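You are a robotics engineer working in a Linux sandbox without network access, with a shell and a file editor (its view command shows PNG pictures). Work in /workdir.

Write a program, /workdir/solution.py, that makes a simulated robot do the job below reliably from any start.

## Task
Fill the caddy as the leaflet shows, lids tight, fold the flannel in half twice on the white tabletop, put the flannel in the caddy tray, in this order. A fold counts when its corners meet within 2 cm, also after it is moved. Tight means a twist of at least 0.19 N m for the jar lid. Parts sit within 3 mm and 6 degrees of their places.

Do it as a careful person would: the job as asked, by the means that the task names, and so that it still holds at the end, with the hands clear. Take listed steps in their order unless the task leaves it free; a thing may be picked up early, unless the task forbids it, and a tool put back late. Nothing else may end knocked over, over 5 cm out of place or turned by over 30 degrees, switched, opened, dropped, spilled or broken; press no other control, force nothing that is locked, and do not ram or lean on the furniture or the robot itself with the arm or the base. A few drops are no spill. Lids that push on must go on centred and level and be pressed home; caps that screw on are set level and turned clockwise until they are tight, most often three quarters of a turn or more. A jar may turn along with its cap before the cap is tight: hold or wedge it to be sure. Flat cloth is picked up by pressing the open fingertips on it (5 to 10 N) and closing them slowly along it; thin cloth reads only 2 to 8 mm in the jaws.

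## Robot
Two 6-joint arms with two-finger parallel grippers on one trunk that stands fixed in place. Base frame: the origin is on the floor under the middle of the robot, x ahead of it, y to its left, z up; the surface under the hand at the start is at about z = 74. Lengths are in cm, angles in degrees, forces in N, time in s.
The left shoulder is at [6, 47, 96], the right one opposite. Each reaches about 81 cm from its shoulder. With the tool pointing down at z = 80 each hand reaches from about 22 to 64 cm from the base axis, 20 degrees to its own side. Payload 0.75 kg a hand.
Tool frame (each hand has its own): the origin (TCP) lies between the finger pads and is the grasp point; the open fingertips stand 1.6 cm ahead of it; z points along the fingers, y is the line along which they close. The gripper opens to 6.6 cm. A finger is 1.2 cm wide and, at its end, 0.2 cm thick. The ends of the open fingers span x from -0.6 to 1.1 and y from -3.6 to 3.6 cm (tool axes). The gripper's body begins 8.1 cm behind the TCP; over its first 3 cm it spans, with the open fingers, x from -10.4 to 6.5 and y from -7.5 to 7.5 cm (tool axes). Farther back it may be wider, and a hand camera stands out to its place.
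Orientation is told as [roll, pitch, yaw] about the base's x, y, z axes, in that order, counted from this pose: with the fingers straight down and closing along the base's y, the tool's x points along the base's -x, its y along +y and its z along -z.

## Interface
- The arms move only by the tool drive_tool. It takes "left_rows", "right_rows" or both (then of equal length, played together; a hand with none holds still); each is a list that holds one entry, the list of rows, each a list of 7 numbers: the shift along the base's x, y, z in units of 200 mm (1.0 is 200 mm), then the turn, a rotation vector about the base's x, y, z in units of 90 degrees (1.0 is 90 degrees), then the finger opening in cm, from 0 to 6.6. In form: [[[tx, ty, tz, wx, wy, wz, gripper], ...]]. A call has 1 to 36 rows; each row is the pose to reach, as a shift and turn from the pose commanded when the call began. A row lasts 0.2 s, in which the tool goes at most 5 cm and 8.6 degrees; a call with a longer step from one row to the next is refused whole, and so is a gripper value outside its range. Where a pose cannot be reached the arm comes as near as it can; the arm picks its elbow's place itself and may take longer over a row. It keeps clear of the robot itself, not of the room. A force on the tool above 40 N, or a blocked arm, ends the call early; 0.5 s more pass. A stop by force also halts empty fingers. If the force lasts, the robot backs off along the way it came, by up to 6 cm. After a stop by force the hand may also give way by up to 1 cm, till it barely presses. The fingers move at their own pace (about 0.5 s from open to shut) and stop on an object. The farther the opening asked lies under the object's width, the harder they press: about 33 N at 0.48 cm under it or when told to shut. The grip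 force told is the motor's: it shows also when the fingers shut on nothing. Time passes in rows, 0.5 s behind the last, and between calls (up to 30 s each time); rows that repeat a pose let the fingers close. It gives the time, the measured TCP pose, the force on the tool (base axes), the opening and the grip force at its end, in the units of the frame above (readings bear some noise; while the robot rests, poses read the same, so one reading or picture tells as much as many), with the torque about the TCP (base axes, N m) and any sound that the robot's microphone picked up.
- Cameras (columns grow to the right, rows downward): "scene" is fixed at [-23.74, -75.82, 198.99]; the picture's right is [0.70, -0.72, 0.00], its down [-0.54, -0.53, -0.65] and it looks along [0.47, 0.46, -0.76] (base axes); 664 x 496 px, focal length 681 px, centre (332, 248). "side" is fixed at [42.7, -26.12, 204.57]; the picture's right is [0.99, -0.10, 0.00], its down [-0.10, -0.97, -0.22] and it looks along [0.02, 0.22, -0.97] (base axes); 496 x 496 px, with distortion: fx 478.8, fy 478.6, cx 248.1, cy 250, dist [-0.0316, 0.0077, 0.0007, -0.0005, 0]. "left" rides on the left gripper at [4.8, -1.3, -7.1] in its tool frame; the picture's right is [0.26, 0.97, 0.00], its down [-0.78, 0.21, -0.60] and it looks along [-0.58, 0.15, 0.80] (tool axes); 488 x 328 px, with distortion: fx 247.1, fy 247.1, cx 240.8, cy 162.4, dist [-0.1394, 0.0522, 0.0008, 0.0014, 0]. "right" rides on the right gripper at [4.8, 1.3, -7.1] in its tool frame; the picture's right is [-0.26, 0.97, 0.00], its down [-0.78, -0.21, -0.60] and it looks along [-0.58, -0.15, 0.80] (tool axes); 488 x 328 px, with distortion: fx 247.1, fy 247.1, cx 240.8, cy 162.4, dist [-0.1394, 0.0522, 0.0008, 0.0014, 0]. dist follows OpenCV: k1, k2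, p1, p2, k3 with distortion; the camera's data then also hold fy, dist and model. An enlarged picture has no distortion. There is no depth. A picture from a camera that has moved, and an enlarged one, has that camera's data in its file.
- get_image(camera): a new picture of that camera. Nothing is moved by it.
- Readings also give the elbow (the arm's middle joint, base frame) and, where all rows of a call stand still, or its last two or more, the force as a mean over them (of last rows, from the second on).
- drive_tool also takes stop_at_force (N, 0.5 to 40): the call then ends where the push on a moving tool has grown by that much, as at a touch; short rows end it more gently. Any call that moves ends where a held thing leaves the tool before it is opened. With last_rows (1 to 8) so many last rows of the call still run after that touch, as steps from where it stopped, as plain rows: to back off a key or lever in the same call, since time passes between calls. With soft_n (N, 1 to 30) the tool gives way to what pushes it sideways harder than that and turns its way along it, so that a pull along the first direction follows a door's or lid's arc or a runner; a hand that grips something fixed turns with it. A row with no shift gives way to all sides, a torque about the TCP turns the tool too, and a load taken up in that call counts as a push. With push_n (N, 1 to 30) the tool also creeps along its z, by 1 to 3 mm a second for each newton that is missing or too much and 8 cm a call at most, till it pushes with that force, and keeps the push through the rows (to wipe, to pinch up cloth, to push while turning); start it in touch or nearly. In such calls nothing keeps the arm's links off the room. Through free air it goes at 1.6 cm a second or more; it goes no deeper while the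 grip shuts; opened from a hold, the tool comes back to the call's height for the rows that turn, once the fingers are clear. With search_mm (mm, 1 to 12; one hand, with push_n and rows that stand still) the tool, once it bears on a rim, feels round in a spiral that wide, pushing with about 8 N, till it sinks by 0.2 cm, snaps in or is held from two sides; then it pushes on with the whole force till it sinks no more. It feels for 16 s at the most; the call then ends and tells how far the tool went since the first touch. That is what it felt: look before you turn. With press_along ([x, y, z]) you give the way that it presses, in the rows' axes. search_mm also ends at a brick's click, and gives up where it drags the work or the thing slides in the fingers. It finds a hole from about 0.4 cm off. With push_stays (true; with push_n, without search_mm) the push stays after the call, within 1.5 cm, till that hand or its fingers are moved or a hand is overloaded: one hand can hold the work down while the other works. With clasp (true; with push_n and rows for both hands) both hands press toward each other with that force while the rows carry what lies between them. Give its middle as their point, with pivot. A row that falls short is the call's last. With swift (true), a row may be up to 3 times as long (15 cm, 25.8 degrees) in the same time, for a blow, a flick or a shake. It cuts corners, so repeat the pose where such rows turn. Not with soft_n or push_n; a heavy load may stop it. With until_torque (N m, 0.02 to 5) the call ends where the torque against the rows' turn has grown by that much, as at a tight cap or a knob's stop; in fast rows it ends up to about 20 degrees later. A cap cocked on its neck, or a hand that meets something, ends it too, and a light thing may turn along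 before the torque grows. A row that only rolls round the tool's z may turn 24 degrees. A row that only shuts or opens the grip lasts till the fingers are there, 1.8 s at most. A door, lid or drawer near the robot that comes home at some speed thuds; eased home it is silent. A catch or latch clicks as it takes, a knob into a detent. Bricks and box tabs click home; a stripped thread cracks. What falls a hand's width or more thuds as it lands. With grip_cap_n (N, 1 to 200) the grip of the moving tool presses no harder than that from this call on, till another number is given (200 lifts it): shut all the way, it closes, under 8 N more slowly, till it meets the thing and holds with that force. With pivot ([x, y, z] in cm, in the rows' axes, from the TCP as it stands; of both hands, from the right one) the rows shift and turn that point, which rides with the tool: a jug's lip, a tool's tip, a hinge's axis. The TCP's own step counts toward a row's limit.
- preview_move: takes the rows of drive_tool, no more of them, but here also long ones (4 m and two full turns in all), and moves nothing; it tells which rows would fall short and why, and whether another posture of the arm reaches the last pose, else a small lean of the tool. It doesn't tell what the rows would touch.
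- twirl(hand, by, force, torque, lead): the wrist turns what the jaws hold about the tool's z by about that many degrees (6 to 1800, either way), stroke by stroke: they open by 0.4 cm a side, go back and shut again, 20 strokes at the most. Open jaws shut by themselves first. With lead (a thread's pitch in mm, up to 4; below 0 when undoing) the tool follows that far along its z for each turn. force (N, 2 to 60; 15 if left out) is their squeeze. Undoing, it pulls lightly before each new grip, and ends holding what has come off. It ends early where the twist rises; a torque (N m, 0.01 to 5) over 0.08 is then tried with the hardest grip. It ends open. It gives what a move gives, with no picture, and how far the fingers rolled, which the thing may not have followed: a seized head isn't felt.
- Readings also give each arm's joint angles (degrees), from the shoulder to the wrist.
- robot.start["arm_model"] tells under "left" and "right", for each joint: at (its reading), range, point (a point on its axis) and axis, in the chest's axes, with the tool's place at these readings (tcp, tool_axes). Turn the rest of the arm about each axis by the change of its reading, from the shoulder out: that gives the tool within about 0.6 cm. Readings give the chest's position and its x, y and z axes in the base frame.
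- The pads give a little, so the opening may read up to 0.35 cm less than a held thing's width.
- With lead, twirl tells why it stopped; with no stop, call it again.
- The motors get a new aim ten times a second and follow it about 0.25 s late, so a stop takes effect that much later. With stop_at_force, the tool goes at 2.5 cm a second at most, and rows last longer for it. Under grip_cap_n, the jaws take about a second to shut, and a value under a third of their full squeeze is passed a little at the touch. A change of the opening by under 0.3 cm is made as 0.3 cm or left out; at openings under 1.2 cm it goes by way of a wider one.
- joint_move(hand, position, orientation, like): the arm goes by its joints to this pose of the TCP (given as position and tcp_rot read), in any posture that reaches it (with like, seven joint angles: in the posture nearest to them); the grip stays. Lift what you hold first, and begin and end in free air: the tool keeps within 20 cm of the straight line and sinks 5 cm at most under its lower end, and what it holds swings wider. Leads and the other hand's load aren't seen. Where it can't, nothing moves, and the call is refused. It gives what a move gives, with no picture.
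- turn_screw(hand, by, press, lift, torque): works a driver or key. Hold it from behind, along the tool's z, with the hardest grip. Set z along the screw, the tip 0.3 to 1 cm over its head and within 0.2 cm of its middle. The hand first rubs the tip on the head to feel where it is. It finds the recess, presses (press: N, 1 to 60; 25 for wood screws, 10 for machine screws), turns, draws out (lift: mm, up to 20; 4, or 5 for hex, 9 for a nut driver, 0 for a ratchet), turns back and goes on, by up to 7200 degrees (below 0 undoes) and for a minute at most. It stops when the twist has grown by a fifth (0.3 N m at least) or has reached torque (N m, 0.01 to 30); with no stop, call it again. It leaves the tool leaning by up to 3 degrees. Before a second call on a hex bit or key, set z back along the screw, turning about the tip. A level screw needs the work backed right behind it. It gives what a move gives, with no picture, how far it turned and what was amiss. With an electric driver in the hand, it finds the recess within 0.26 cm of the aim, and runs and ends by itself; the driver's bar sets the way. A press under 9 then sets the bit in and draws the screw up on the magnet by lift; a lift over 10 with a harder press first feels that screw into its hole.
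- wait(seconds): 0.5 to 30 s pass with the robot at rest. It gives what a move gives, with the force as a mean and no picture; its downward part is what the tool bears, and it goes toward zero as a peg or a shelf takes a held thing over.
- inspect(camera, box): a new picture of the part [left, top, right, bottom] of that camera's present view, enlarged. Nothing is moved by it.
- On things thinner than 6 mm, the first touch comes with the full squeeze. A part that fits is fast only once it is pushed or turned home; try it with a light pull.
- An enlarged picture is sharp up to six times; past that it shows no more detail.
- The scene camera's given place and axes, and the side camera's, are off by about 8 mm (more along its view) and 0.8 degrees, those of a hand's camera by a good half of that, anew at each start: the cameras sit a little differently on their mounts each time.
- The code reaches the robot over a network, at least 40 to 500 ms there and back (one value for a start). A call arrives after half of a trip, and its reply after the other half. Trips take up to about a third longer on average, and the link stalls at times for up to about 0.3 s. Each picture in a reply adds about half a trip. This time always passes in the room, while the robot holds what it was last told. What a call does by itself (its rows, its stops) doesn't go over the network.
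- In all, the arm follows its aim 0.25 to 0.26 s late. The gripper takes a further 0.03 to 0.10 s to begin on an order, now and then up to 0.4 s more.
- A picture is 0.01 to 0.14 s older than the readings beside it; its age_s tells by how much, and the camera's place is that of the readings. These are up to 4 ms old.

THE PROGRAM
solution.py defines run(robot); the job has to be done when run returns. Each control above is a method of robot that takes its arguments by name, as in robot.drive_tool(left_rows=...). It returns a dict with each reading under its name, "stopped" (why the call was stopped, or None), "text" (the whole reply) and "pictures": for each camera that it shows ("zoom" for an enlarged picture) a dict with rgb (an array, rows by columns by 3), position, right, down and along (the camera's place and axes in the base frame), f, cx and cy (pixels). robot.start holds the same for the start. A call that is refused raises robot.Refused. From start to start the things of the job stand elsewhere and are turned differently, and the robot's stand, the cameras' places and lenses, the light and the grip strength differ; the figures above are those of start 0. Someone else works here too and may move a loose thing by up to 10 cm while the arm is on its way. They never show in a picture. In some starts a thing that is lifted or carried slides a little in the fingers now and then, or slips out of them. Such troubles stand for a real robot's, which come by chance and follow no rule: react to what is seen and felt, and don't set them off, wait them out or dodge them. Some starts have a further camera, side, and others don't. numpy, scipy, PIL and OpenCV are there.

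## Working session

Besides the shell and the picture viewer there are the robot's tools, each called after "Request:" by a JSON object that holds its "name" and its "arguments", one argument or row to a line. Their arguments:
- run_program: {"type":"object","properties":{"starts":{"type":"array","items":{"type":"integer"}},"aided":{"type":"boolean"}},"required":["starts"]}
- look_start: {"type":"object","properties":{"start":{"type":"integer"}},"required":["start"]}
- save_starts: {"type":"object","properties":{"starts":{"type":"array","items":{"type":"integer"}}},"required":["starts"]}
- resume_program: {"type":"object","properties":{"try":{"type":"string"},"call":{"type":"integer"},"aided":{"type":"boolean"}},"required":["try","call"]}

Start 0 reads:
t: 0.0
left_position: [34.81, 23.0, 106.15]
left_tcp_rot: [0.5, 0.8, -0.2]
left_contact_force: [0.8, 0.2, -0.4]
left_moment: [-0.02, -0.03, -0.01]
left_grip_width: 6.59
left_grasp_force: 0.0
left_joint angles: [39.7, 3.6, 0.0, 85.3, 0.1, 92.0, 39.5]
left_elbow: [11.99, 41.97, 125.61]
right_position: [34.5, -7.07, 98.74]
right_tcp_rot: [-0.7, 0.5, 0.3]
right_contact_force: [-1.2, 0.1, 0.6]
right_moment: [-0.02, 0.02, -0.01]
right_grip_width: 6.59
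right_grasp_force: 0.1
right_joint angles: [54.5, 28.1, 0.0, 63.7, 0.0, 89.1, 54.2]
right_elbow: [17.29, -31.2, 119.68]
chest position: [-0.01, -0.01, 95.98]
chest axes: [[1.0, 0.0, 0.0], [0.0, 1.0, 0.0], [0.0, 0.0, 1.0]]
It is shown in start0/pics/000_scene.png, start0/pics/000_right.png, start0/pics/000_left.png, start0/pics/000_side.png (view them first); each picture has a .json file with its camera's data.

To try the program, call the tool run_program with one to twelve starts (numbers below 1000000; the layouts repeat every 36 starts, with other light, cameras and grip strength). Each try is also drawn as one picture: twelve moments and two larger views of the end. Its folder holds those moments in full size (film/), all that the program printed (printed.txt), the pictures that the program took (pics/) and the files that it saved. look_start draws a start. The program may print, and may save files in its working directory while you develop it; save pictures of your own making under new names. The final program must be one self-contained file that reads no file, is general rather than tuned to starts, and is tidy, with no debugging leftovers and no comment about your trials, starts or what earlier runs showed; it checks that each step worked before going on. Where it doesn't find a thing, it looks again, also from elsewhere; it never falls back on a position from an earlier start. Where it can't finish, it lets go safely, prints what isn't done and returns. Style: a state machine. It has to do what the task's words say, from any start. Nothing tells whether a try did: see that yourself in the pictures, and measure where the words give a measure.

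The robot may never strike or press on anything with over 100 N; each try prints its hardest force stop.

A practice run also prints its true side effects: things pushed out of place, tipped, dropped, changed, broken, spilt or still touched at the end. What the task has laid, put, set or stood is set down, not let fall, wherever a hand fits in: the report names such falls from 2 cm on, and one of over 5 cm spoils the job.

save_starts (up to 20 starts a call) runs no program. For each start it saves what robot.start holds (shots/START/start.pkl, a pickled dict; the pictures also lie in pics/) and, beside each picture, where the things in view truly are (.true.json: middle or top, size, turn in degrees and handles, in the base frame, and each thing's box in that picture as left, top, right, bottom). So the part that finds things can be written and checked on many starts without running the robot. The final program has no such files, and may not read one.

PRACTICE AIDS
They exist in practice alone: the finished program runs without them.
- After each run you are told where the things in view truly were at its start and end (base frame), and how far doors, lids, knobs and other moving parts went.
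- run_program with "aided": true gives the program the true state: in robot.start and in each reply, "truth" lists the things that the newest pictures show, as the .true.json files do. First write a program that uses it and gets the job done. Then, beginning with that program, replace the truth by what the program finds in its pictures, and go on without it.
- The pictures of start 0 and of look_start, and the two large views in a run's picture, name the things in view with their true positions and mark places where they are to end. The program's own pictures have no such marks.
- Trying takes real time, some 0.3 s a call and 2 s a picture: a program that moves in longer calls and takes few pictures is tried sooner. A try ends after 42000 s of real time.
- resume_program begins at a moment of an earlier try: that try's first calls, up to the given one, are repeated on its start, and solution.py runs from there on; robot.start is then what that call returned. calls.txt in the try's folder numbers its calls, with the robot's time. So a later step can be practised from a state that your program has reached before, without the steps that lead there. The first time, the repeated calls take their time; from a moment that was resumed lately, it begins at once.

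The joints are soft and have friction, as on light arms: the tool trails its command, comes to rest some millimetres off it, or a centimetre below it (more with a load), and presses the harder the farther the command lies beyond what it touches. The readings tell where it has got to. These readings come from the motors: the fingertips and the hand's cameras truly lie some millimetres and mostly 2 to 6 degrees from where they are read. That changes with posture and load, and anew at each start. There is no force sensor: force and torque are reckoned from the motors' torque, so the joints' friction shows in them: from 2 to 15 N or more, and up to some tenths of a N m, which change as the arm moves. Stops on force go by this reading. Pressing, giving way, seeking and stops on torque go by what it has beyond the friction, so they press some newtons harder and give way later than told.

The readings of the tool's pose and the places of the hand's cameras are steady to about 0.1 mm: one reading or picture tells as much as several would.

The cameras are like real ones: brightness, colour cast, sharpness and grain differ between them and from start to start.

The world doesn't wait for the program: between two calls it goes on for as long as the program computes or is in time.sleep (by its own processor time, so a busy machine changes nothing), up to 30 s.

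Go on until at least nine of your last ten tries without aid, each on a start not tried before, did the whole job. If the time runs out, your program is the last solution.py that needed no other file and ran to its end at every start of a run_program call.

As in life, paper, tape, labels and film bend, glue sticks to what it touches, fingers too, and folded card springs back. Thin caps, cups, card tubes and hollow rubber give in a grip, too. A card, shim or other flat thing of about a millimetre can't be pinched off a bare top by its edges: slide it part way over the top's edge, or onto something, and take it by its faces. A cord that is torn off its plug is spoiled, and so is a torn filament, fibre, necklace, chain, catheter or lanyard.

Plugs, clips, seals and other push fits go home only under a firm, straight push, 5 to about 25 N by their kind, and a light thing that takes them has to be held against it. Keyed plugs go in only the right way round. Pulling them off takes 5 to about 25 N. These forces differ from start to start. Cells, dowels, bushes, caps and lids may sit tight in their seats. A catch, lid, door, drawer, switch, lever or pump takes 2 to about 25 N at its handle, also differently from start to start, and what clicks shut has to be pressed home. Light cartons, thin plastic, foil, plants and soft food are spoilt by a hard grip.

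```bash
cd /workdir; ls -laR . | head -50; nproc; free -g; python3 -c "import cv2, scipy, numpy; print(cv2.__version__, scipy.__version__, numpy.__version__)"; python3 --version
```

```text
.:
total 16
drwxr-xr-x  4 agent agent 4096 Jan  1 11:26 .
drwxr-xr-x 22 root  root  4096 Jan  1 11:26 ..
drwxr-xr-x  2 agent agent 4096 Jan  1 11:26 pics
drwxr-xr-x  3 agent agent 4096 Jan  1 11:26 start0

./pics:
total 8
drwxr-xr-x 2 agent agent 4096 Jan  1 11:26 .
drwxr-xr-x 4 agent agent 4096 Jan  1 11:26 ..

./start0:
total 12
drwxr-xr-x 3 agent agent 4096 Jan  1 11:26 .
drwxr-xr-x 4 agent agent 4096 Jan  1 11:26 ..
drwxr-xr-x 2 agent agent 4096 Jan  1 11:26 pics

./start0/pics:
total 1260
drwxr-xr-x 2 agent agent   4096 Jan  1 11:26 .
drwxr-xr-x 3 agent agent   4096 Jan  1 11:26 ..
-rw-r--r-- 1 agent agent    273 Jan  1  1970 000_left.json
-rw-r--r-- 1 agent agent 207870 Jan  1  1970 000_left.png
-rw-r--r-- 1 agent agent    274 Jan  1  1970 000_right.json
-rw-r--r-- 1 agent agent 231575 Jan  1  1970 000_right.png
-rw-r--r-- 1 agent agent    198 Jan  1  1970 000_scene.json
-rw-r--r-- 1 agent agent 489662 Jan  1  1970 000_scene.png
-rw-r--r-- 1 agent agent    272 Jan  1  1970 000_side.json
-rw-r--r-- 1 agent agent 330834 Jan  1  1970 000_side.png
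2
               total        used        free      shared  buff/cache   available
Mem:               3           0           3           0           0           3
Swap:              0           0           0
4.12.0 1.16.1 2.3.5
Python 3.13.15
```

View /workdir/start0/pics/000_scene.png

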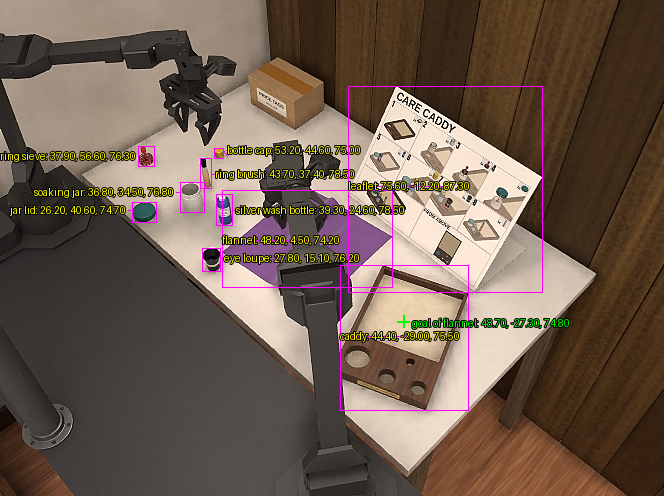

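View /workdir/start0/pics/000_side.png

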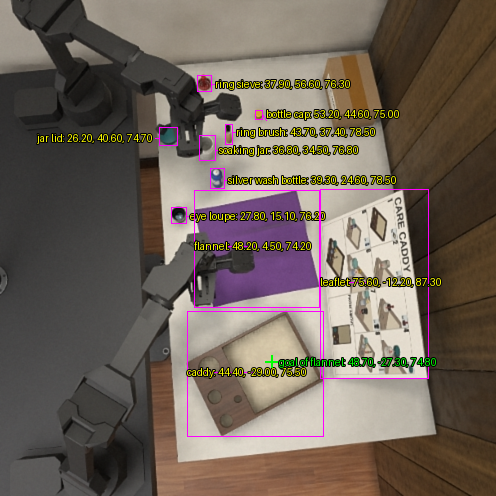

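View /workdir/start0/pics/000_left.png

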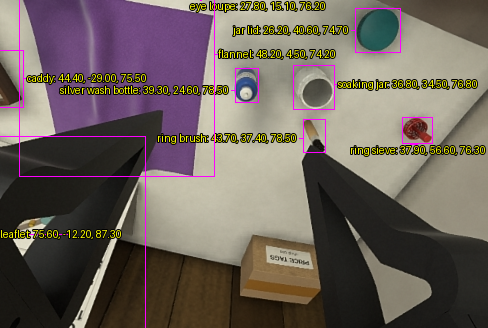

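View /workdir/start0/pics/000_right.png

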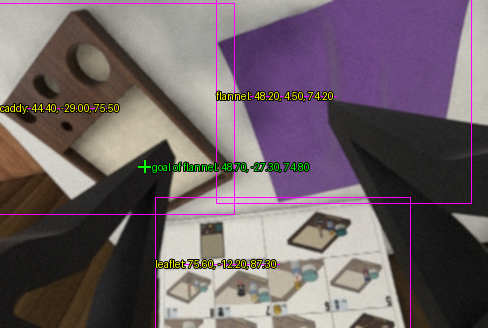

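Request:
{"name": "save_starts", "arguments": {
  "starts": [0,1,2,3,4,5,6,7,8,9,10,11,12,13,14,15,16,17,18,19]
}}

```text
shots/0: start.pkl, pics/000_scene.true.json, pics/000_right.true.json, pics/000_left.true.json, pics/000_side.true.json
shots/1: start.pkl, pics/000_scene.true.json, pics/000_right.true.json, pics/000_left.true.json, pics/000_side.true.json
shots/2: start.pkl, pics/000_scene.true.json, pics/000_right.true.json, pics/000_left.true.json, pics/000_side.true.json
shots/3: start.pkl, pics/000_scene.true.json, pics/000_right.true.json, pics/000_left.true.json, pics/000_side.true.json
shots/4: start.pkl, pics/000_scene.true.json, pics/000_right.true.json, pics/000_left.true.json, pics/000_side.true.json
shots/5: start.pkl, pics/000_scene.true.json, pics/000_right.true.json, pics/000_left.true.json, pics/000_side.true.json
shots/6: start.pkl, pics/000_scene.true.json, pics/000_right.true.json, pics/000_left.true.json, pics/000_side.true.json
shots/7: start.pkl, pics/000_scene.true.json, pics/000_right.true.json, pics/000_left.true.json, pics/000_side.true.json
shots/8: start.pkl, pics/000_scene.true.json, pics/000_right.true.json, pics/000_left.true.json, pics/000_side.true.json
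shots/9: start.pkl, pics/000_scene.true.json, pics/000_right.true.json, pics/000_left.true.json, pics/000_side.true.json
shots/10: start.pkl, pics/000_scene.true.json, pics/000_right.true.json, pics/000_left.true.json, pics/000_side.true.json
shots/11: start.pkl, pics/000_scene.true.json, pics/000_right.true.json, pics/000_left.true.json, pics/000_side.true.json
shots/12: start.pkl, pics/000_scene.true.json, pics/000_right.true.json, pics/000_left.true.json, pics/000_side.true.json
shots/13: start.pkl, pics/000_scene.true.json, pics/000_right.true.json, pics/000_left.true.json, pics/000_side.true.json
shots/14: start.pkl, pics/000_scene.true.json, pics/000_right.true.json, pics/000_left.true.json, pics/000_side.true.json
shots/15: start.pkl, pics/000_scene.true.json, pics/000_right.true.json, pics/000_left.true.json, pics/000_side.true.json
shots/16: start.pkl, pics/000_scene.true.json, pics/000_right.true.json, pics/000_left.true.json, pics/000_side.true.json
shots/17: start.pkl, pics/000_scene.true.json, pics/000_right.true.json, pics/000_left.true.json, pics/000_side.true.json
shots/18: start.pkl, pics/000_scene.true.json, pics/000_right.true.json, pics/000_left.true.json, pics/000_side.true.json
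shots/19: start.pkl, pics/000_scene.true.json, pics/000_right.true.json, pics/000_left.true.json, pics/000_side.true.json
```

```bash
cd /workdir; cat start0/pics/*.json
```

```text
{"position": [30.1, 21.59, 113.26], "right": [-0.2512, 0.9679, 0.0113], "down": [0.7844, 0.1968, 0.5883], "along": [0.5672, 0.1566, -0.8085], "f": 247.1, "cx": 240.8, "cy": 162.4, "fy": 247.1, "dist": [-0.1394, 0.0522, 0.0008, 0.0014, 0], "model": "radial", "age_s": 0.052}{"position": [29.71, -5.7, 105.84], "right": [0.2525, 0.9675, -0.0147], "down": [0.7813, -0.1949, 0.5931], "along": [0.5709, -0.1611, -0.805], "f": 247.1, "cx": 240.8, "cy": 162.4, "fy": 247.1, "dist": [-0.1394, 0.0522, 0.0008, 0.0014, 0], "model": "radial", "age_s": 0.043}{"position": [-23.74, -75.82, 198.99], "right": [0.6979, -0.7162, 0.0], "down": [-0.5421, -0.5282, -0.6535], "along": [0.4681, 0.4561, -0.7569], "f": 681.4, "cx": 332.0, "cy": 248.0, "age_s": 0.103}{"position": [42.7, -26.12, 204.57], "right": [0.995, -0.1003, 0.0], "down": [-0.0978, -0.97, -0.2226], "along": [0.0223, 0.2215, -0.9749], "f": 478.8, "cx": 248.1, "cy": 250.0, "fy": 478.6, "dist": [-0.0316, 0.0077, 0.0007, -0.0005, 0], "model": "radial", "age_s": 0.055}
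```

Request:
{"name": "save_starts", "arguments": {
  "starts": [20,21,22,23,24,25,26,27,28,29,30,31,32,33,34,35]
}}

```text
shots/20: start.pkl, pics/000_scene.true.json, pics/000_right.true.json, pics/000_left.true.json, pics/000_side.true.json
shots/21: start.pkl, pics/000_scene.true.json, pics/000_right.true.json, pics/000_left.true.json, pics/000_side.true.json
shots/22: start.pkl, pics/000_scene.true.json, pics/000_right.true.json, pics/000_left.true.json, pics/000_side.true.json
shots/23: start.pkl, pics/000_scene.true.json, pics/000_right.true.json, pics/000_left.true.json, pics/000_side.true.json
shots/24: start.pkl, pics/000_scene.true.json, pics/000_right.true.json, pics/000_left.true.json, pics/000_side.true.json
shots/25: start.pkl, pics/000_scene.true.json, pics/000_right.true.json, pics/000_left.true.json, pics/000_side.true.json
shots/26: start.pkl, pics/000_scene.true.json, pics/000_right.true.json, pics/000_left.true.json, pics/000_side.true.json
shots/27: start.pkl, pics/000_scene.true.json, pics/000_right.true.json, pics/000_left.true.json, pics/000_side.true.json
shots/28: start.pkl, pics/000_scene.true.json, pics/000_right.true.json, pics/000_left.true.json, pics/000_side.true.json
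shots/29: start.pkl, pics/000_scene.true.json, pics/000_right.true.json, pics/000_left.true.json, pics/000_side.true.json
shots/30: start.pkl, pics/000_scene.true.json, pics/000_right.true.json, pics/000_left.true.json, pics/000_side.true.json
shots/31: start.pkl, pics/000_scene.true.json, pics/000_right.true.json, pics/000_left.true.json, pics/000_side.true.json
shots/32: start.pkl, pics/000_scene.true.json, pics/000_right.true.json, pics/000_left.true.json, pics/000_side.true.json
shots/33: start.pkl, pics/000_scene.true.json, pics/000_right.true.json, pics/000_left.true.json, pics/000_side.true.json
shots/34: start.pkl, pics/000_scene.true.json, pics/000_right.true.json, pics/000_left.true.json, pics/000_side.true.json
shots/35: start.pkl, pics/000_scene.true.json, pics/000_right.true.json, pics/000_left.true.json, pics/000_side.true.json
```

```bash
cd /workdir; ls shots/0 shots/0/pics; cat shots/0/pics/000_scene.true.json; python3 -c "
import pickle
s=pickle.load(open('shots/0/start.pkl','rb'))
for k,v in s.items():
    if k=='pictures':
        for c,p in v.items(): print(c,{a:(b.shape if a=='rgb' else b) for a,b in p.items()})
    else: print(k,repr(v))
"
```

```text
shots/0:
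pics
start.pkl

shots/0/pics:
000_left.json
000_left.png
000_left.true.json
000_right.json
000_right.png
000_right.true.json
000_scene.json
000_scene.png
000_scene.true.json
000_side.json
000_side.png
000_side.true.json
{"time_s": 0.0, "things": [{"name": "caddy", "centre": [44.4, -29.0, 75.5], "size": [20.4, 29.6, 3.0], "yaw": -68.0, "tilt": 0, "foot_top_z": [74.0, 77.0], "box": [340, 265, 468, 410]}, {"name": "soaking jar", "centre": [36.8, 34.5, 76.8], "size": [5.2, 5.2, 5.6], "yaw": 49.0, "tilt": 0, "foot_top_z": [74.0, 79.6], "box": [180, 182, 204, 212]}, {"name": "ring sieve", "centre": [37.9, 56.6, 76.3], "size": [3.7, 3.9, 4.7], "yaw": -4.0, "tilt": 0, "foot_top_z": [74.0, 78.7], "box": [138, 146, 154, 166]}, {"name": "silver wash bottle", "centre": [39.3, 24.6, 78.5], "size": [3.2, 3.2, 9.0], "yaw": 122.0, "tilt": 0, "foot_top_z": [74.0, 83.0], "box": [216, 194, 232, 225]}, {"name": "eye loupe", "centre": [27.8, 15.1, 76.2], "size": [4.1, 4.1, 4.4], "yaw": 4.0, "tilt": 0, "foot_top_z": [74.0, 78.4], "box": [202, 248, 220, 271]}, {"name": "ring brush", "centre": [43.7, 37.4, 78.5], "size": [1.6, 1.6, 9.1], "yaw": -106.0, "tilt": 0, "foot_top_z": [74.0, 83.1], "box": [200, 158, 211, 188]}, {"name": "jar lid", "centre": [26.2, 40.6, 74.7], "size": [5.6, 5.7, 1.5], "yaw": 100.0, "tilt": 0, "foot_top_z": [74.0, 75.5], "box": [132, 202, 156, 222]}, {"name": "bottle cap", "centre": [53.2, 44.6, 75.0], "size": [2.2, 2.2, 1.9], "yaw": -69.0, "tilt": 0, "foot_top_z": [74.0, 75.9], "box": [214, 148, 223, 158]}, {"name": "flannel", "centre": [48.2, 4.5, 74.2], "corners": [[64.5, -8.3, 74.1], [61.6, 20.2, 74.1], [31.9, 17.2, 74.1], [34.9, -11.2, 74.3]], "top_z": 75.8, "own_corners": [[31.9, 17.2, 74.1], [34.9, -11.2, 74.3], [64.5, -8.3, 74.1], [61.6, 20.2, 74.1]], "lies_open":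 0.96, "box": [222, 190, 392, 287]}, {"name": "white tabletop", "top": [56.2, 7.5, 74.0], "size": [113.0, 66.0], "yaw": -90.0}, {"name": "caddy tray", "top": [48.7, -27.3, 74.8], "size": [18.4, 18.4], "yaw": -68.0}, {"name": "leaflet", "centre": [75.6, -12.2, 87.3], "size": [42.0, 19.3, 26.5], "yaw": -93.0, "tilt": 0, "foot_top_z": [74.0, 100.5], "box": [348, 86, 542, 292]}]}stopped None
text 't: 0.0\nleft_position: [34.81, 23.0, 106.15]\nleft_tcp_rot: [0.5, 0.8, -0.2]\nleft_contact_force: [0.8, 0.2, -0.4]\nleft_moment: [-0.02, -0.03, -0.01]\nleft_grip_width: 6.59\nleft_grasp_force: 0.0\nleft_joint angles: [39.7, 3.6, 0.0, 85.3, 0.1, 92.0, 39.5]\nleft_elbow: [11.99, 41.97, 125.61]\nright_position: [34.5, -7.07, 98.74]\nright_tcp_rot: [-0.7, 0.5, 0.3]\nright_contact_force: [-1.2, 0.1, 0.6]\nright_moment: [-0.02, 0.02, -0.01]\nright_grip_width: 6.59\nright_grasp_force: 0.1\nright_joint angles: [54.5, 28.1, 0.0, 63.7, 0.0, 89.1, 54.2]\nright_elbow: [17.29, -31.2, 119.68]\nchest position: [-0.01, -0.01, 95.98]\nchest axes: [[1.0, 0.0, 0.0], [0.0, 1.0, 0.0], [0.0, 0.0, 1.0]]'
t 0.0
left_position [34.81, 23.0, 106.15]
left_tcp_rot [0.5, 0.8, -0.2]
left_contact_force [0.8, 0.2, -0.4]
left_moment [-0.02, -0.03, -0.01]
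left_grip_width 6.59
left_grasp_force 0.0
left_joint angles [39.7, 3.6, 0.0, 85.3, 0.1, 92.0, 39.5]
left_elbow [11.99, 41.97, 125.61]
right_position [34.5, -7.07, 98.74]
right_tcp_rot [-0.7, 0.5, 0.3]
right_contact_force [-1.2, 0.1, 0.6]
right_moment [-0.02, 0.02, -0.01]
right_grip_width 6.59
right_grasp_force 0.1
right_joint angles [54.5, 28.1, 0.0, 63.7, 0.0, 89.1, 54.2]
right_elbow [17.29, -31.2, 119.68]
chest position [-0.01, -0.01, 95.98]
chest axes [[1.0, 0.0, 0.0], [0.0, 1.0, 0.0], [0.0, 0.0, 1.0]]
scene {'position': array([-23.74, -75.82, 198.99]), 'right': array([ 0.6979, -0.7162,  0.    ]), 'down': array([-0.5421, -0.5282, -0.6535]), 'along': array([ 0.4681,  0.4561, -0.7569]), 'f': 681.4, 'cx': 332.0, 'cy': 248.0, 'age_s': 0.103, 'rgb': (496, 664, 3)}
right {'position': array([ 29.71,  -5.7 , 105.84]), 'right': array([ 0.2525,  0.9675, -0.0147]), 'down': array([ 0.7813, -0.1949,  0.5931]), 'along': array([ 0.5709, -0.1611, -0.805 ]), 'f': 247.1, 'cx': 240.8, 'cy': 162.4, 'fy': 247.1, 'dist': array([-0.1394,  0.0522,  0.0008,  0.0014,  0.    ]), 'model': 'radial', 'age_s': 0.043, 'rgb': (328, 488, 3)}
left {'position': array([ 30.1 ,  21.59, 113.26]), 'right': array([-0.2512,  0.9679,  0.0113]), 'down': array([0.7844, 0.1968, 0.5883]), 'along': array([ 0.5672,  0.1566, -0.8085]), 'f': 247.1, 'cx': 240.8, 'cy': 162.4, 'fy': 247.1, 'dist': array([-0.1394,  0.0522,  0.0008,  0.0014,  0.    ]), 'model': 'radial', 'age_s': 0.052, 'rgb': (328, 488, 3)}
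side {'position': array([ 42.7 , -26.12, 204.57]), 'right': array([ 0.995 , -0.1003,  0.    ]), 'down': array([-0.0978, -0.97  , -0.2226]), 'along': array([ 0.0223,  0.2215, -0.9749]), 'f': 478.8, 'cx': 248.1, 'cy': 250.0, 'fy': 478.6, 'dist': array([-0.0316,  0.0077,  0.0007, -0.0005,  0.    ]), 'model': 'radial', 'age_s': 0.055, 'rgb': (496, 496, 3)}
arm_model {'left': {'at': [39.74, 3.61, 0.0, 85.32, 0.12, 92.01, 39.48], 'range': [[-175.0, 175.0], [-104.0, 70.0], [0.0, 0.0], [2.0, 178.0], [-175.0, 175.0], [-105.0, 126.0], [-175.0, 175.0]], 'point': [[6.0, 47.0, -4.8], [6.0, 47.0, 0.0], [6.0, 47.0, 0.0], [12.02, 41.99, 29.57], [27.4, 29.21, 29.94], [35.09, 22.82, 30.13], [34.94, 22.91, 19.66]], 'axis': [[0.0, 0.0, -1.0], [0.6393, 0.769, 0.0], [0.0, 0.0, 0.0], [0.6393, 0.769, 0.0], [-0.7688, 0.6392, -0.0187], [0.6393, 0.7689, -0.0021], [0.0139, -0.0089, 0.9999]], 'slides': [False, False, False, False, False, False, False], 'tcp': [34.82, 23.0, 10.16], 'tool_axes': [[-0.9999, 0.0037, 0.0132], [0.0038, 1.0, 0.0088], [-0.0131, 0.0089, -0.9999]]}, 'right': {'at': [54.49, 28.08, 0.0, 63.75, 0.02, 89.07, 54.16], 'range': [[-175.0, 175.0], [-104.0, 70.0], [0.0, 0.0], [2.0, 178.0], [-175.0, 175.0], [-105.0, 126.0], [-175.0, 175.0]], 'point': [[6.0, -47.0, -4.81], [6.0, -47.0, 0.0], [6.0, -47.0, 0.0], [17.25, -31.23, 23.67], [28.87, -14.96, 23.03], [34.67, -6.82, 22.71], [34.57, -6.95, 12.24]], 'axis': [[0.0, 0.0, 1.0], [-0.814, 0.5809, 0.0], [0.0, 0.0, 0.0], [-0.814, 0.5809, 0.0], [0.5806, 0.8136, -0.0318], [-0.814, 0.5809, 0.0003], [-0.0093, -0.0124, -0.9999]], 'slides': [False, False, False, False, False, False, False], 'tcp': [34.49, -7.07, 2.74], 'tool_axes': [[-1.0, -0.0048, 0.0085], [-0.0049, 0.9999, -0.0124], [-0.0085, -0.0124, -0.9999]]}}
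```

```bash
cd /workdir; mkdir -p dev view; cat > dev/mont.py <<'E'
import sys,cv2,numpy as np
def mont(files,out,cols=3,scale=1.0,labels=None):
    ims=[]
    for i,f in enumerate(files):
        im=cv2.imread(f) if isinstance(f,str) else f.copy()
        if im is None: continue
        if scale!=1: im=cv2.resize(im,None,fx=scale,fy=scale,interpolation=cv2.INTER_AREA if scale<1 else cv2.INTER_CUBIC)
        lab=labels[i] if labels else (f[-28:] if isinstance(f,str) else str(i))
        cv2.putText(im,lab,(4,14),0,0.45,(0,255,255),1)
        ims.append(im)
    h=max(i.shape[0] for i in ims); w=max(i.shape[1] for i in ims)
    rows=(len(ims)+cols-1)//cols
    M=np.zeros((rows*h,cols*w,3),np.uint8)
    for k,im in enumerate(ims):
        M[k//cols*h:k//cols*h+im.shape[0],k%cols*w:k%cols*w+im.shape[1]]=im
    cv2.imwrite(out,M)
if __name__=='__main__':
    mont(sys.argv[4:],sys.argv[1],int(sys.argv[2]),float(sys.argv[3]))
E
python3 dev/mont.py view/a.png 3 1 shots/{0,1,2,3,4,5,6,7,8}/pics/000_scene.png
python3 - <<'E'
import json,glob
for s in range(36):
    T={}
    for f in glob.glob(f'shots/{s}/pics/*.true.json'):
        for t in json.load(open(f))['things']: T[t['name']]=t
    print(s,len(glob.glob(f'shots/{s}/pics/*.true.json')),' | '.join(f"{n[:9]} {t.get('centre',t.get('top'))[:2]} {t.get('yaw','') if n in('caddy','leaflet') else ''}" for n,t in sorted(T.items()) if n not in('caddy tray','white tabletop')))
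E
```

```text
0 4 bottle ca [53.2, 44.6]  | caddy [44.4, -29.0] -68.0 | eye loupe [27.8, 15.1]  | flannel [48.2, 4.5]  | jar lid [26.2, 40.6]  | leaflet [75.6, -12.2] -93.0 | ring brus [43.7, 37.4]  | ring siev [37.9, 56.6]  | silver wa [39.3, 24.6]  | soaking j [36.8, 34.5] 
1 4 bottle ca [27.8, 22.9]  | caddy [43.7, -30.3] -100.0 | eye loupe [29.1, 29.6]  | flannel [48.2, 4.5]  | jar lid [42.0, 34.7]  | ring brus [50.3, 30.3]  | ring siev [51.5, 47.1]  | silver wa [37.1, 20.5]  | soaking j [26.3, 8.3] 
2 4 bottle ca [44.9, 23.0]  | caddy [49.0, -27.3] -7.0 | eye loupe [31.7, 42.3]  | flannel [45.9, 6.4]  | jar lid [54.3, 36.7]  | ring brus [40.4, 31.8]  | ring siev [51.7, 45.2]  | silver wa [38.8, 37.7]  | soaking j [29.2, 21.6] 
3 4 bottle ca [40.8, 40.8]  | caddy [41.8, -29.3] -23.0 | eye loupe [34.7, 34.4]  | flannel [50.0, 5.5]  | jar lid [46.7, 53.1]  | ring brus [29.8, 41.8]  | ring siev [60.0, 41.0]  | silver wa [27.0, 12.1]  | soaking j [48.2, 29.2] 
4 4 bottle ca [47.5, 21.1]  | caddy [45.1, -30.3] -108.0 | eye loupe [27.9, 37.3]  | flannel [48.2, 4.5]  | jar lid [57.5, 27.4]  | ring brus [34.3, 33.1]  | ring siev [41.0, 31.6]  | silver wa [32.1, -8.8]  | soaking j [50.6, 52.4] 
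5 4 bottle ca [38.5, 45.5]  | caddy [42.6, -23.0] -103.0 | eye loupe [32.1, 26.0]  | flannel [43.2, 9.5]  | jar lid [52.7, 47.9]  | leaflet [71.5, -2.9] -89.0 | ring brus [21.6, 41.1]  | ring siev [23.0, 14.5]  | silver wa [47.4, 30.4]  | soaking j [37.6, 34.5] 
6 4 bottle ca [46.4, 26.8]  | caddy [42.5, -29.1] -158.0 | eye loupe [57.7, 35.3]  | flannel [49.7, 6.1]  | jar lid [34.7, 47.0]  | ring brus [27.8, 36.9]  | ring siev [37.2, 32.2]  | silver wa [30.6, 27.2]  | soaking j [27.5, -2.1] 
7 4 bottle ca [31.4, 28.0]  | caddy [45.3, -28.9] -8.0 | eye loupe [35.8, 21.9]  | flannel [49.9, 5.5]  | jar lid [43.2, 29.1]  | ring brus [29.2, 34.6]  | ring siev [40.3, 46.4]  | silver wa [48.5, 54.2]  | soaking j [57.2, 28.4] 
8 4 bottle ca [29.3, 11.3]  | caddy [41.1, -26.3] -78.0 | eye loupe [42.1, 53.4]  | flannel [48.2, 4.5]  | jar lid [45.3, 26.1]  | ring brus [36.4, 43.3]  | ring siev [46.1, 43.5]  | silver wa [34.7, 32.5]  | soaking j [27.4, 19.5] 
9 4 bottle ca [27.4, 21.3]  | caddy [43.2, -30.4] 68.0 | eye loupe [50.8, 36.3]  | flannel [48.2, 4.5]  | jar lid [34.0, 21.7]  | ring brus [46.6, 45.5]  | ring siev [27.1, 32.4]  | silver wa [51.3, 29.2]  | soaking j [34.2, 50.7] 
10 4 bottle ca [29.2, 25.9]  | caddy [38.7, -30.5] -14.0 | eye loupe [36.2, 23.9]  | flannel [48.2, 4.5]  | jar lid [48.7, 43.5]  | ring brus [39.6, 40.6]  | ring siev [40.9, 34.5]  | silver wa [54.9, 27.6]  | soaking j [33.0, 36.6] 
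11 4 bottle ca [28.9, 0.1]  | caddy [45.2, -30.5] -87.0 | eye loupe [32.5, 51.1]  | flannel [48.2, 4.5]  | jar lid [51.6, 24.7]  | ring brus [47.5, 41.3]  | ring siev [34.4, 20.8]  | silver wa [38.6, 35.2]  | soaking j [55.3, 41.5] 
12 4 bottle ca [39.8, 37.3]  | caddy [37.1, -28.0] 7.0 | eye loupe [31.9, 25.8]  | flannel [48.2, 4.5]  | jar lid [36.8, 52.5]  | ring brus [27.4, 39.6]  | ring siev [58.7, 26.4]  | silver wa [48.8, 34.1]  | soaking j [27.3, 5.3] 
13 4 bottle ca [47.9, 37.6]  | caddy [45.5, -25.8] 95.0 | eye loupe [44.3, 30.1]  | flannel [50.6, 4.7]  | jar lid [32.1, 51.1]  | ring brus [30.8, 31.2]  | ring siev [31.4, 43.4]  | silver wa [33.2, 36.8]  | soaking j [28.3, 6.7]  | supply ca [80.5, 47.0] 
14 4 bottle ca [22.4, 11.1]  | caddy [39.5, -23.8] 174.0 | eye loupe [46.8, 48.8]  | flannel [41.9, 11.6]  | jar lid [26.5, 46.4]  | leaflet [71.5, 4.2] -88.0 | ring brus [41.1, 44.5]  | ring siev [39.6, 33.9]  | silver wa [34.7, 41.0]  | soaking j [23.0, 31.6]  | supply ca [75.5, 52.0] 
15 4 bottle ca [43.0, 26.5]  | caddy [40.8, -27.4] 94.0 | eye loupe [49.2, 48.7]  | flannel [48.2, 4.5]  | jar lid [35.7, 48.7]  | ring brus [50.5, 43.9]  | ring siev [28.7, 30.4]  | silver wa [30.9, -2.3]  | soaking j [53.3, 26.9] 
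16 4 bottle ca [33.9, 53.4]  | caddy [51.3, -32.4] -94.0 | eye loupe [49.2, 34.4]  | flannel [48.2, 4.5]  | jar lid [28.6, 29.8]  | ring brus [33.6, 37.5]  | ring siev [43.7, 44.2]  | silver wa [29.2, 22.9]  | soaking j [38.0, 27.4] 
17 4 bottle ca [31.8, 35.5]  | caddy [46.0, -31.0] -77.0 | eye loupe [43.2, 35.5]  | flannel [50.7, 4.0]  | jar lid [30.2, 21.7]  | leaflet [76.9, -2.3] -93.0 | ring brus [37.1, 38.1]  | ring siev [56.3, 22.7]  | silver wa [36.4, 49.0]  | soaking j [61.1, 40.4] 
18 4 bottle ca [35.1, 51.2]  | caddy [44.5, -30.5] -67.0 | eye loupe [28.6, 10.4]  | flannel [50.1, 4.4]  | jar lid [28.3, 46.5]  | ring brus [38.5, 45.5]  | ring siev [50.6, 37.3]  | silver wa [57.1, 29.5]  | soaking j [37.9, 36.3] 
19 4 bottle ca [27.5, 23.8]  | caddy [42.9, -26.8] 72.0 | eye loupe [47.1, 54.6]  | flannel [47.4, 6.7]  | jar lid [33.1, 42.3]  | ring brus [49.8, 47.4]  | ring siev [42.8, 37.4]  | silver wa [37.6, 22.7]  | soaking j [46.1, 28.6] 
20 4 bottle ca [21.8, 7.6]  | caddy [38.1, -32.7] -70.0 | eye loupe [44.5, 36.2]  | flannel [44.4, 8.5]  | jar lid [24.7, 30.0]  | leaflet [72.2, -1.6] -88.0 | ring brus [32.3, 47.7]  | ring siev [48.7, 48.6]  | silver wa [37.4, 53.2]  | soaking j [22.0, -1.2] 
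21 4 bottle ca [48.3, 28.7]  | caddy [39.7, -29.6] 15.0 | eye loupe [56.8, 28.0]  | flannel [48.2, 4.5]  | jar lid [35.2, 38.6]  | ring brus [43.5, 36.0]  | ring siev [27.0, 7.2]  | silver wa [39.2, 30.1]  | soaking j [31.7, 21.8] 
22 4 bottle ca [33.0, 37.0]  | caddy [39.9, -27.0] 110.0 | eye loupe [53.1, 37.9]  | flannel [45.4, 9.7]  | jar lid [34.2, 44.4]  | ring brus [38.7, 38.2]  | ring siev [34.0, 30.6]  | silver wa [23.8, 21.4]  | soaking j [36.4, 55.4] 
23 4 bottle ca [39.1, 40.4]  | caddy [40.3, -25.1] -88.0 | eye loupe [42.4, 47.9]  | flannel [48.2, 4.5]  | jar lid [33.7, 47.4]  | ring brus [27.4, 40.9]  | ring siev [38.7, 31.3]  | silver wa [55.7, 54.4]  | soaking j [28.9, 2.8] 
24 4 bottle ca [24.0, 10.5]  | caddy [41.0, -18.3] -94.0 | eye loupe [27.0, 28.4]  | flannel [43.2, 9.5]  | jar lid [24.5, 47.9]  | leaflet [72.6, -6.8] -92.0 | ring brus [44.6, 45.9]  | ring siev [40.0, 40.4]  | silver wa [34.7, 30.1]  | soaking j [53.4, 39.1] 
25 4 bottle ca [23.4, -10.4]  | caddy [42.2, -31.5] -66.0 | eye loupe [22.7, 18.9]  | flannel [43.2, 4.5]  | jar lid [51.4, 38.4]  | ring brus [23.2, 40.5]  | ring siev [39.4, 28.4]  | silver wa [23.6, 35.7]  | soaking j [30.8, 26.0] 
26 4 bottle ca [58.4, 37.9]  | caddy [47.1, -30.4] -90.0 | eye loupe [33.5, 35.8]  | flannel [50.4, 3.6]  | jar lid [38.0, 47.1]  | ring brus [49.9, 37.4]  | ring siev [29.7, 24.1]  | silver wa [51.5, 23.5]  | soaking j [28.0, 0.3] 
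27 4 bottle ca [42.8, 29.8]  | caddy [35.3, -31.3] 180.0 | eye loupe [23.0, -2.0]  | flannel [43.2, 4.5]  | jar lid [30.5, 39.2]  | ring brus [36.7, 35.0]  | ring siev [31.8, 47.3]  | silver wa [51.9, 37.3]  | soaking j [25.1, 24.8] 
28 4 bottle ca [29.0, 14.8]  | caddy [46.0, -28.0] -111.0 | eye loupe [28.2, 22.4]  | flannel [46.7, 4.6]  | jar lid [33.4, 38.3]  | ring brus [44.7, 29.6]  | ring siev [40.6, 51.8]  | silver wa [42.0, 24.0]  | soaking j [43.9, 39.5] 
29 4 bottle ca [38.5, 21.1]  | caddy [38.9, -25.7] -85.0 | eye loupe [47.9, 24.2]  | flannel [48.2, 4.5]  | jar lid [31.2, 26.8]  | ring brus [43.7, 31.5]  | ring siev [38.3, 35.3]  | silver wa [29.9, 54.0]  | soaking j [54.9, 45.5] 
30 4 bottle ca [32.1, -9.9]  | caddy [48.0, -29.3] -111.0 | eye loupe [30.8, 51.5]  | flannel [48.2, 4.5]  | jar lid [39.7, 38.5]  | ring brus [46.5, 43.8]  | ring siev [45.7, 22.0]  | silver wa [28.8, 3.6]  | soaking j [36.5, 25.0] 
31 4 bottle ca [27.2, 24.6]  | caddy [42.1, -25.6] 78.0 | eye loupe [47.0, 26.8]  | flannel [48.2, 4.5]  | jar lid [28.5, 40.4]  | leaflet [76.0, -8.9] -91.0 | ring brus [34.2, 41.5]  | ring siev [30.5, -1.1]  | silver wa [32.0, 33.3]  | soaking j [55.6, 42.2] 
32 4 bottle ca [29.7, 7.9]  | caddy [39.3, -28.4] 10.0 | eye loupe [36.1, 35.3]  | flannel [48.2, 4.5]  | jar lid [31.2, 53.3]  | leaflet [76.5, -11.2] -94.0 | ring brus [30.4, 41.1]  | ring siev [28.3, 18.8]  | silver wa [52.5, 24.1]  | soaking j [35.3, 26.2] 
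33 4 bottle ca [50.0, 23.3]  | caddy [46.9, -31.0] 70.0 | eye loupe [44.2, 34.2]  | flannel [47.0, 6.3]  | jar lid [54.0, 41.6]  | ring brus [26.3, 32.2]  | ring siev [32.9, 40.0]  | silver wa [48.6, 54.4]  | soaking j [32.6, 28.0] 
34 4 bottle ca [26.5, 34.5]  | caddy [38.4, -29.9] 176.0 | eye loupe [32.5, 41.5]  | flannel [47.3, 6.4]  | jar lid [33.5, 23.9]  | ring brus [50.9, 38.3]  | ring siev [51.7, 30.7]  | silver wa [40.1, 33.0]  | soaking j [45.5, 52.9] 
35 4 bottle ca [39.7, 22.4]  | caddy [43.5, -24.6] -101.0 | eye loupe [51.5, 31.2]  | flannel [48.2, 4.5]  | jar lid [53.0, 44.4]  | leaflet [75.0, -19.2] -90.0 | ring brus [34.6, 32.2]  | ring siev [35.1, 44.8]  | silver wa [43.3, 38.1]  | soaking j [28.0, 5.0] 
```

View /workdir/view/a.png

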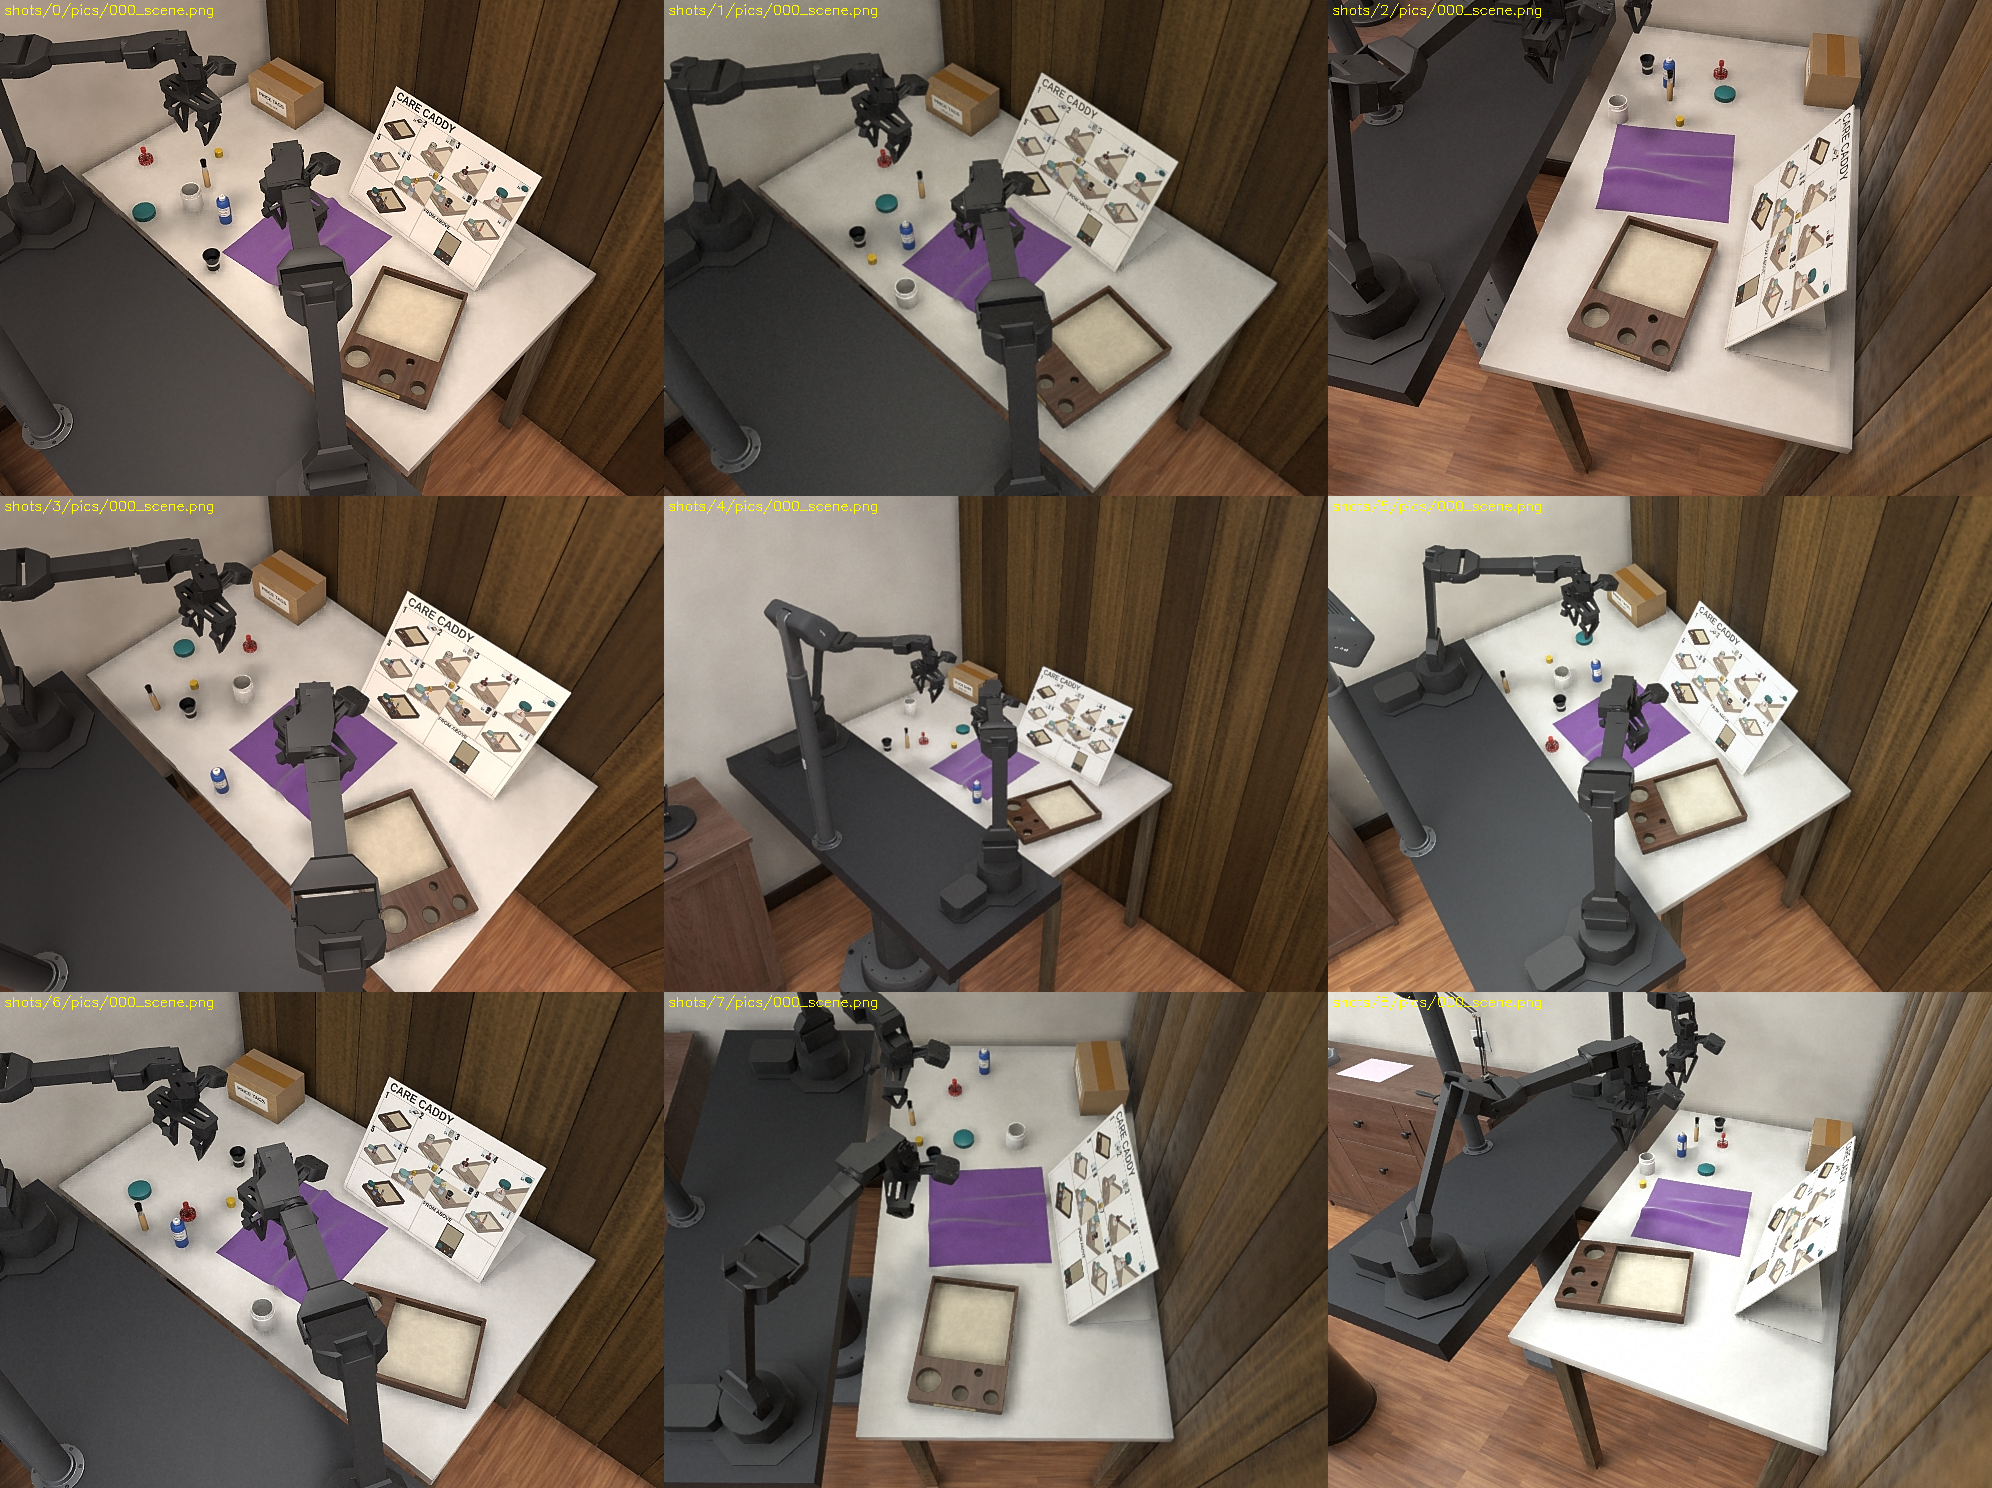

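```bash
cd /workdir; python3 dev/mont.py view/a.png 5 0.6 shots/{9..35}/pics/000_scene.png
cat > solution.py <<'E'
import numpy as np
def run(robot):
    print([m for m in dir(robot) if not m.startswith('_')])
    r=robot.inspect(camera="scene",box=[345,80,545,295]); print(r['text']); print({k:(v.shape if k=='rgb' else v) for k,v in r['pictures']['zoom'].items()})
    for b in ([360,100,460,200],[430,130,540,230],[350,150,450,250],[420,190,520,290],[120,135,250,275],[335,260,475,415]):
        r=robot.inspect(camera="scene",box=b); print({k:(v.shape if k=='rgb' else v) for k,v in r['pictures']['zoom'].items()})
    r=robot.drive_tool(right_rows=[[[0,0,0.02*i,0,0,0,6.6] for i in range(1,10)]]); print(r['text'], r['pictures'].keys(), r.keys())
    r=robot.get_image(camera='right'); print(r['text'], r.keys())
    r=robot.preview_move(right_rows=[[[0.2*i,0,0.0,0,0,0,6.6] for i in range(1,14)]]); print(r)
    r=robot.wait(seconds=0.5); print(r['text'], r['pictures'].keys())
E
```

```text
(no output)
```

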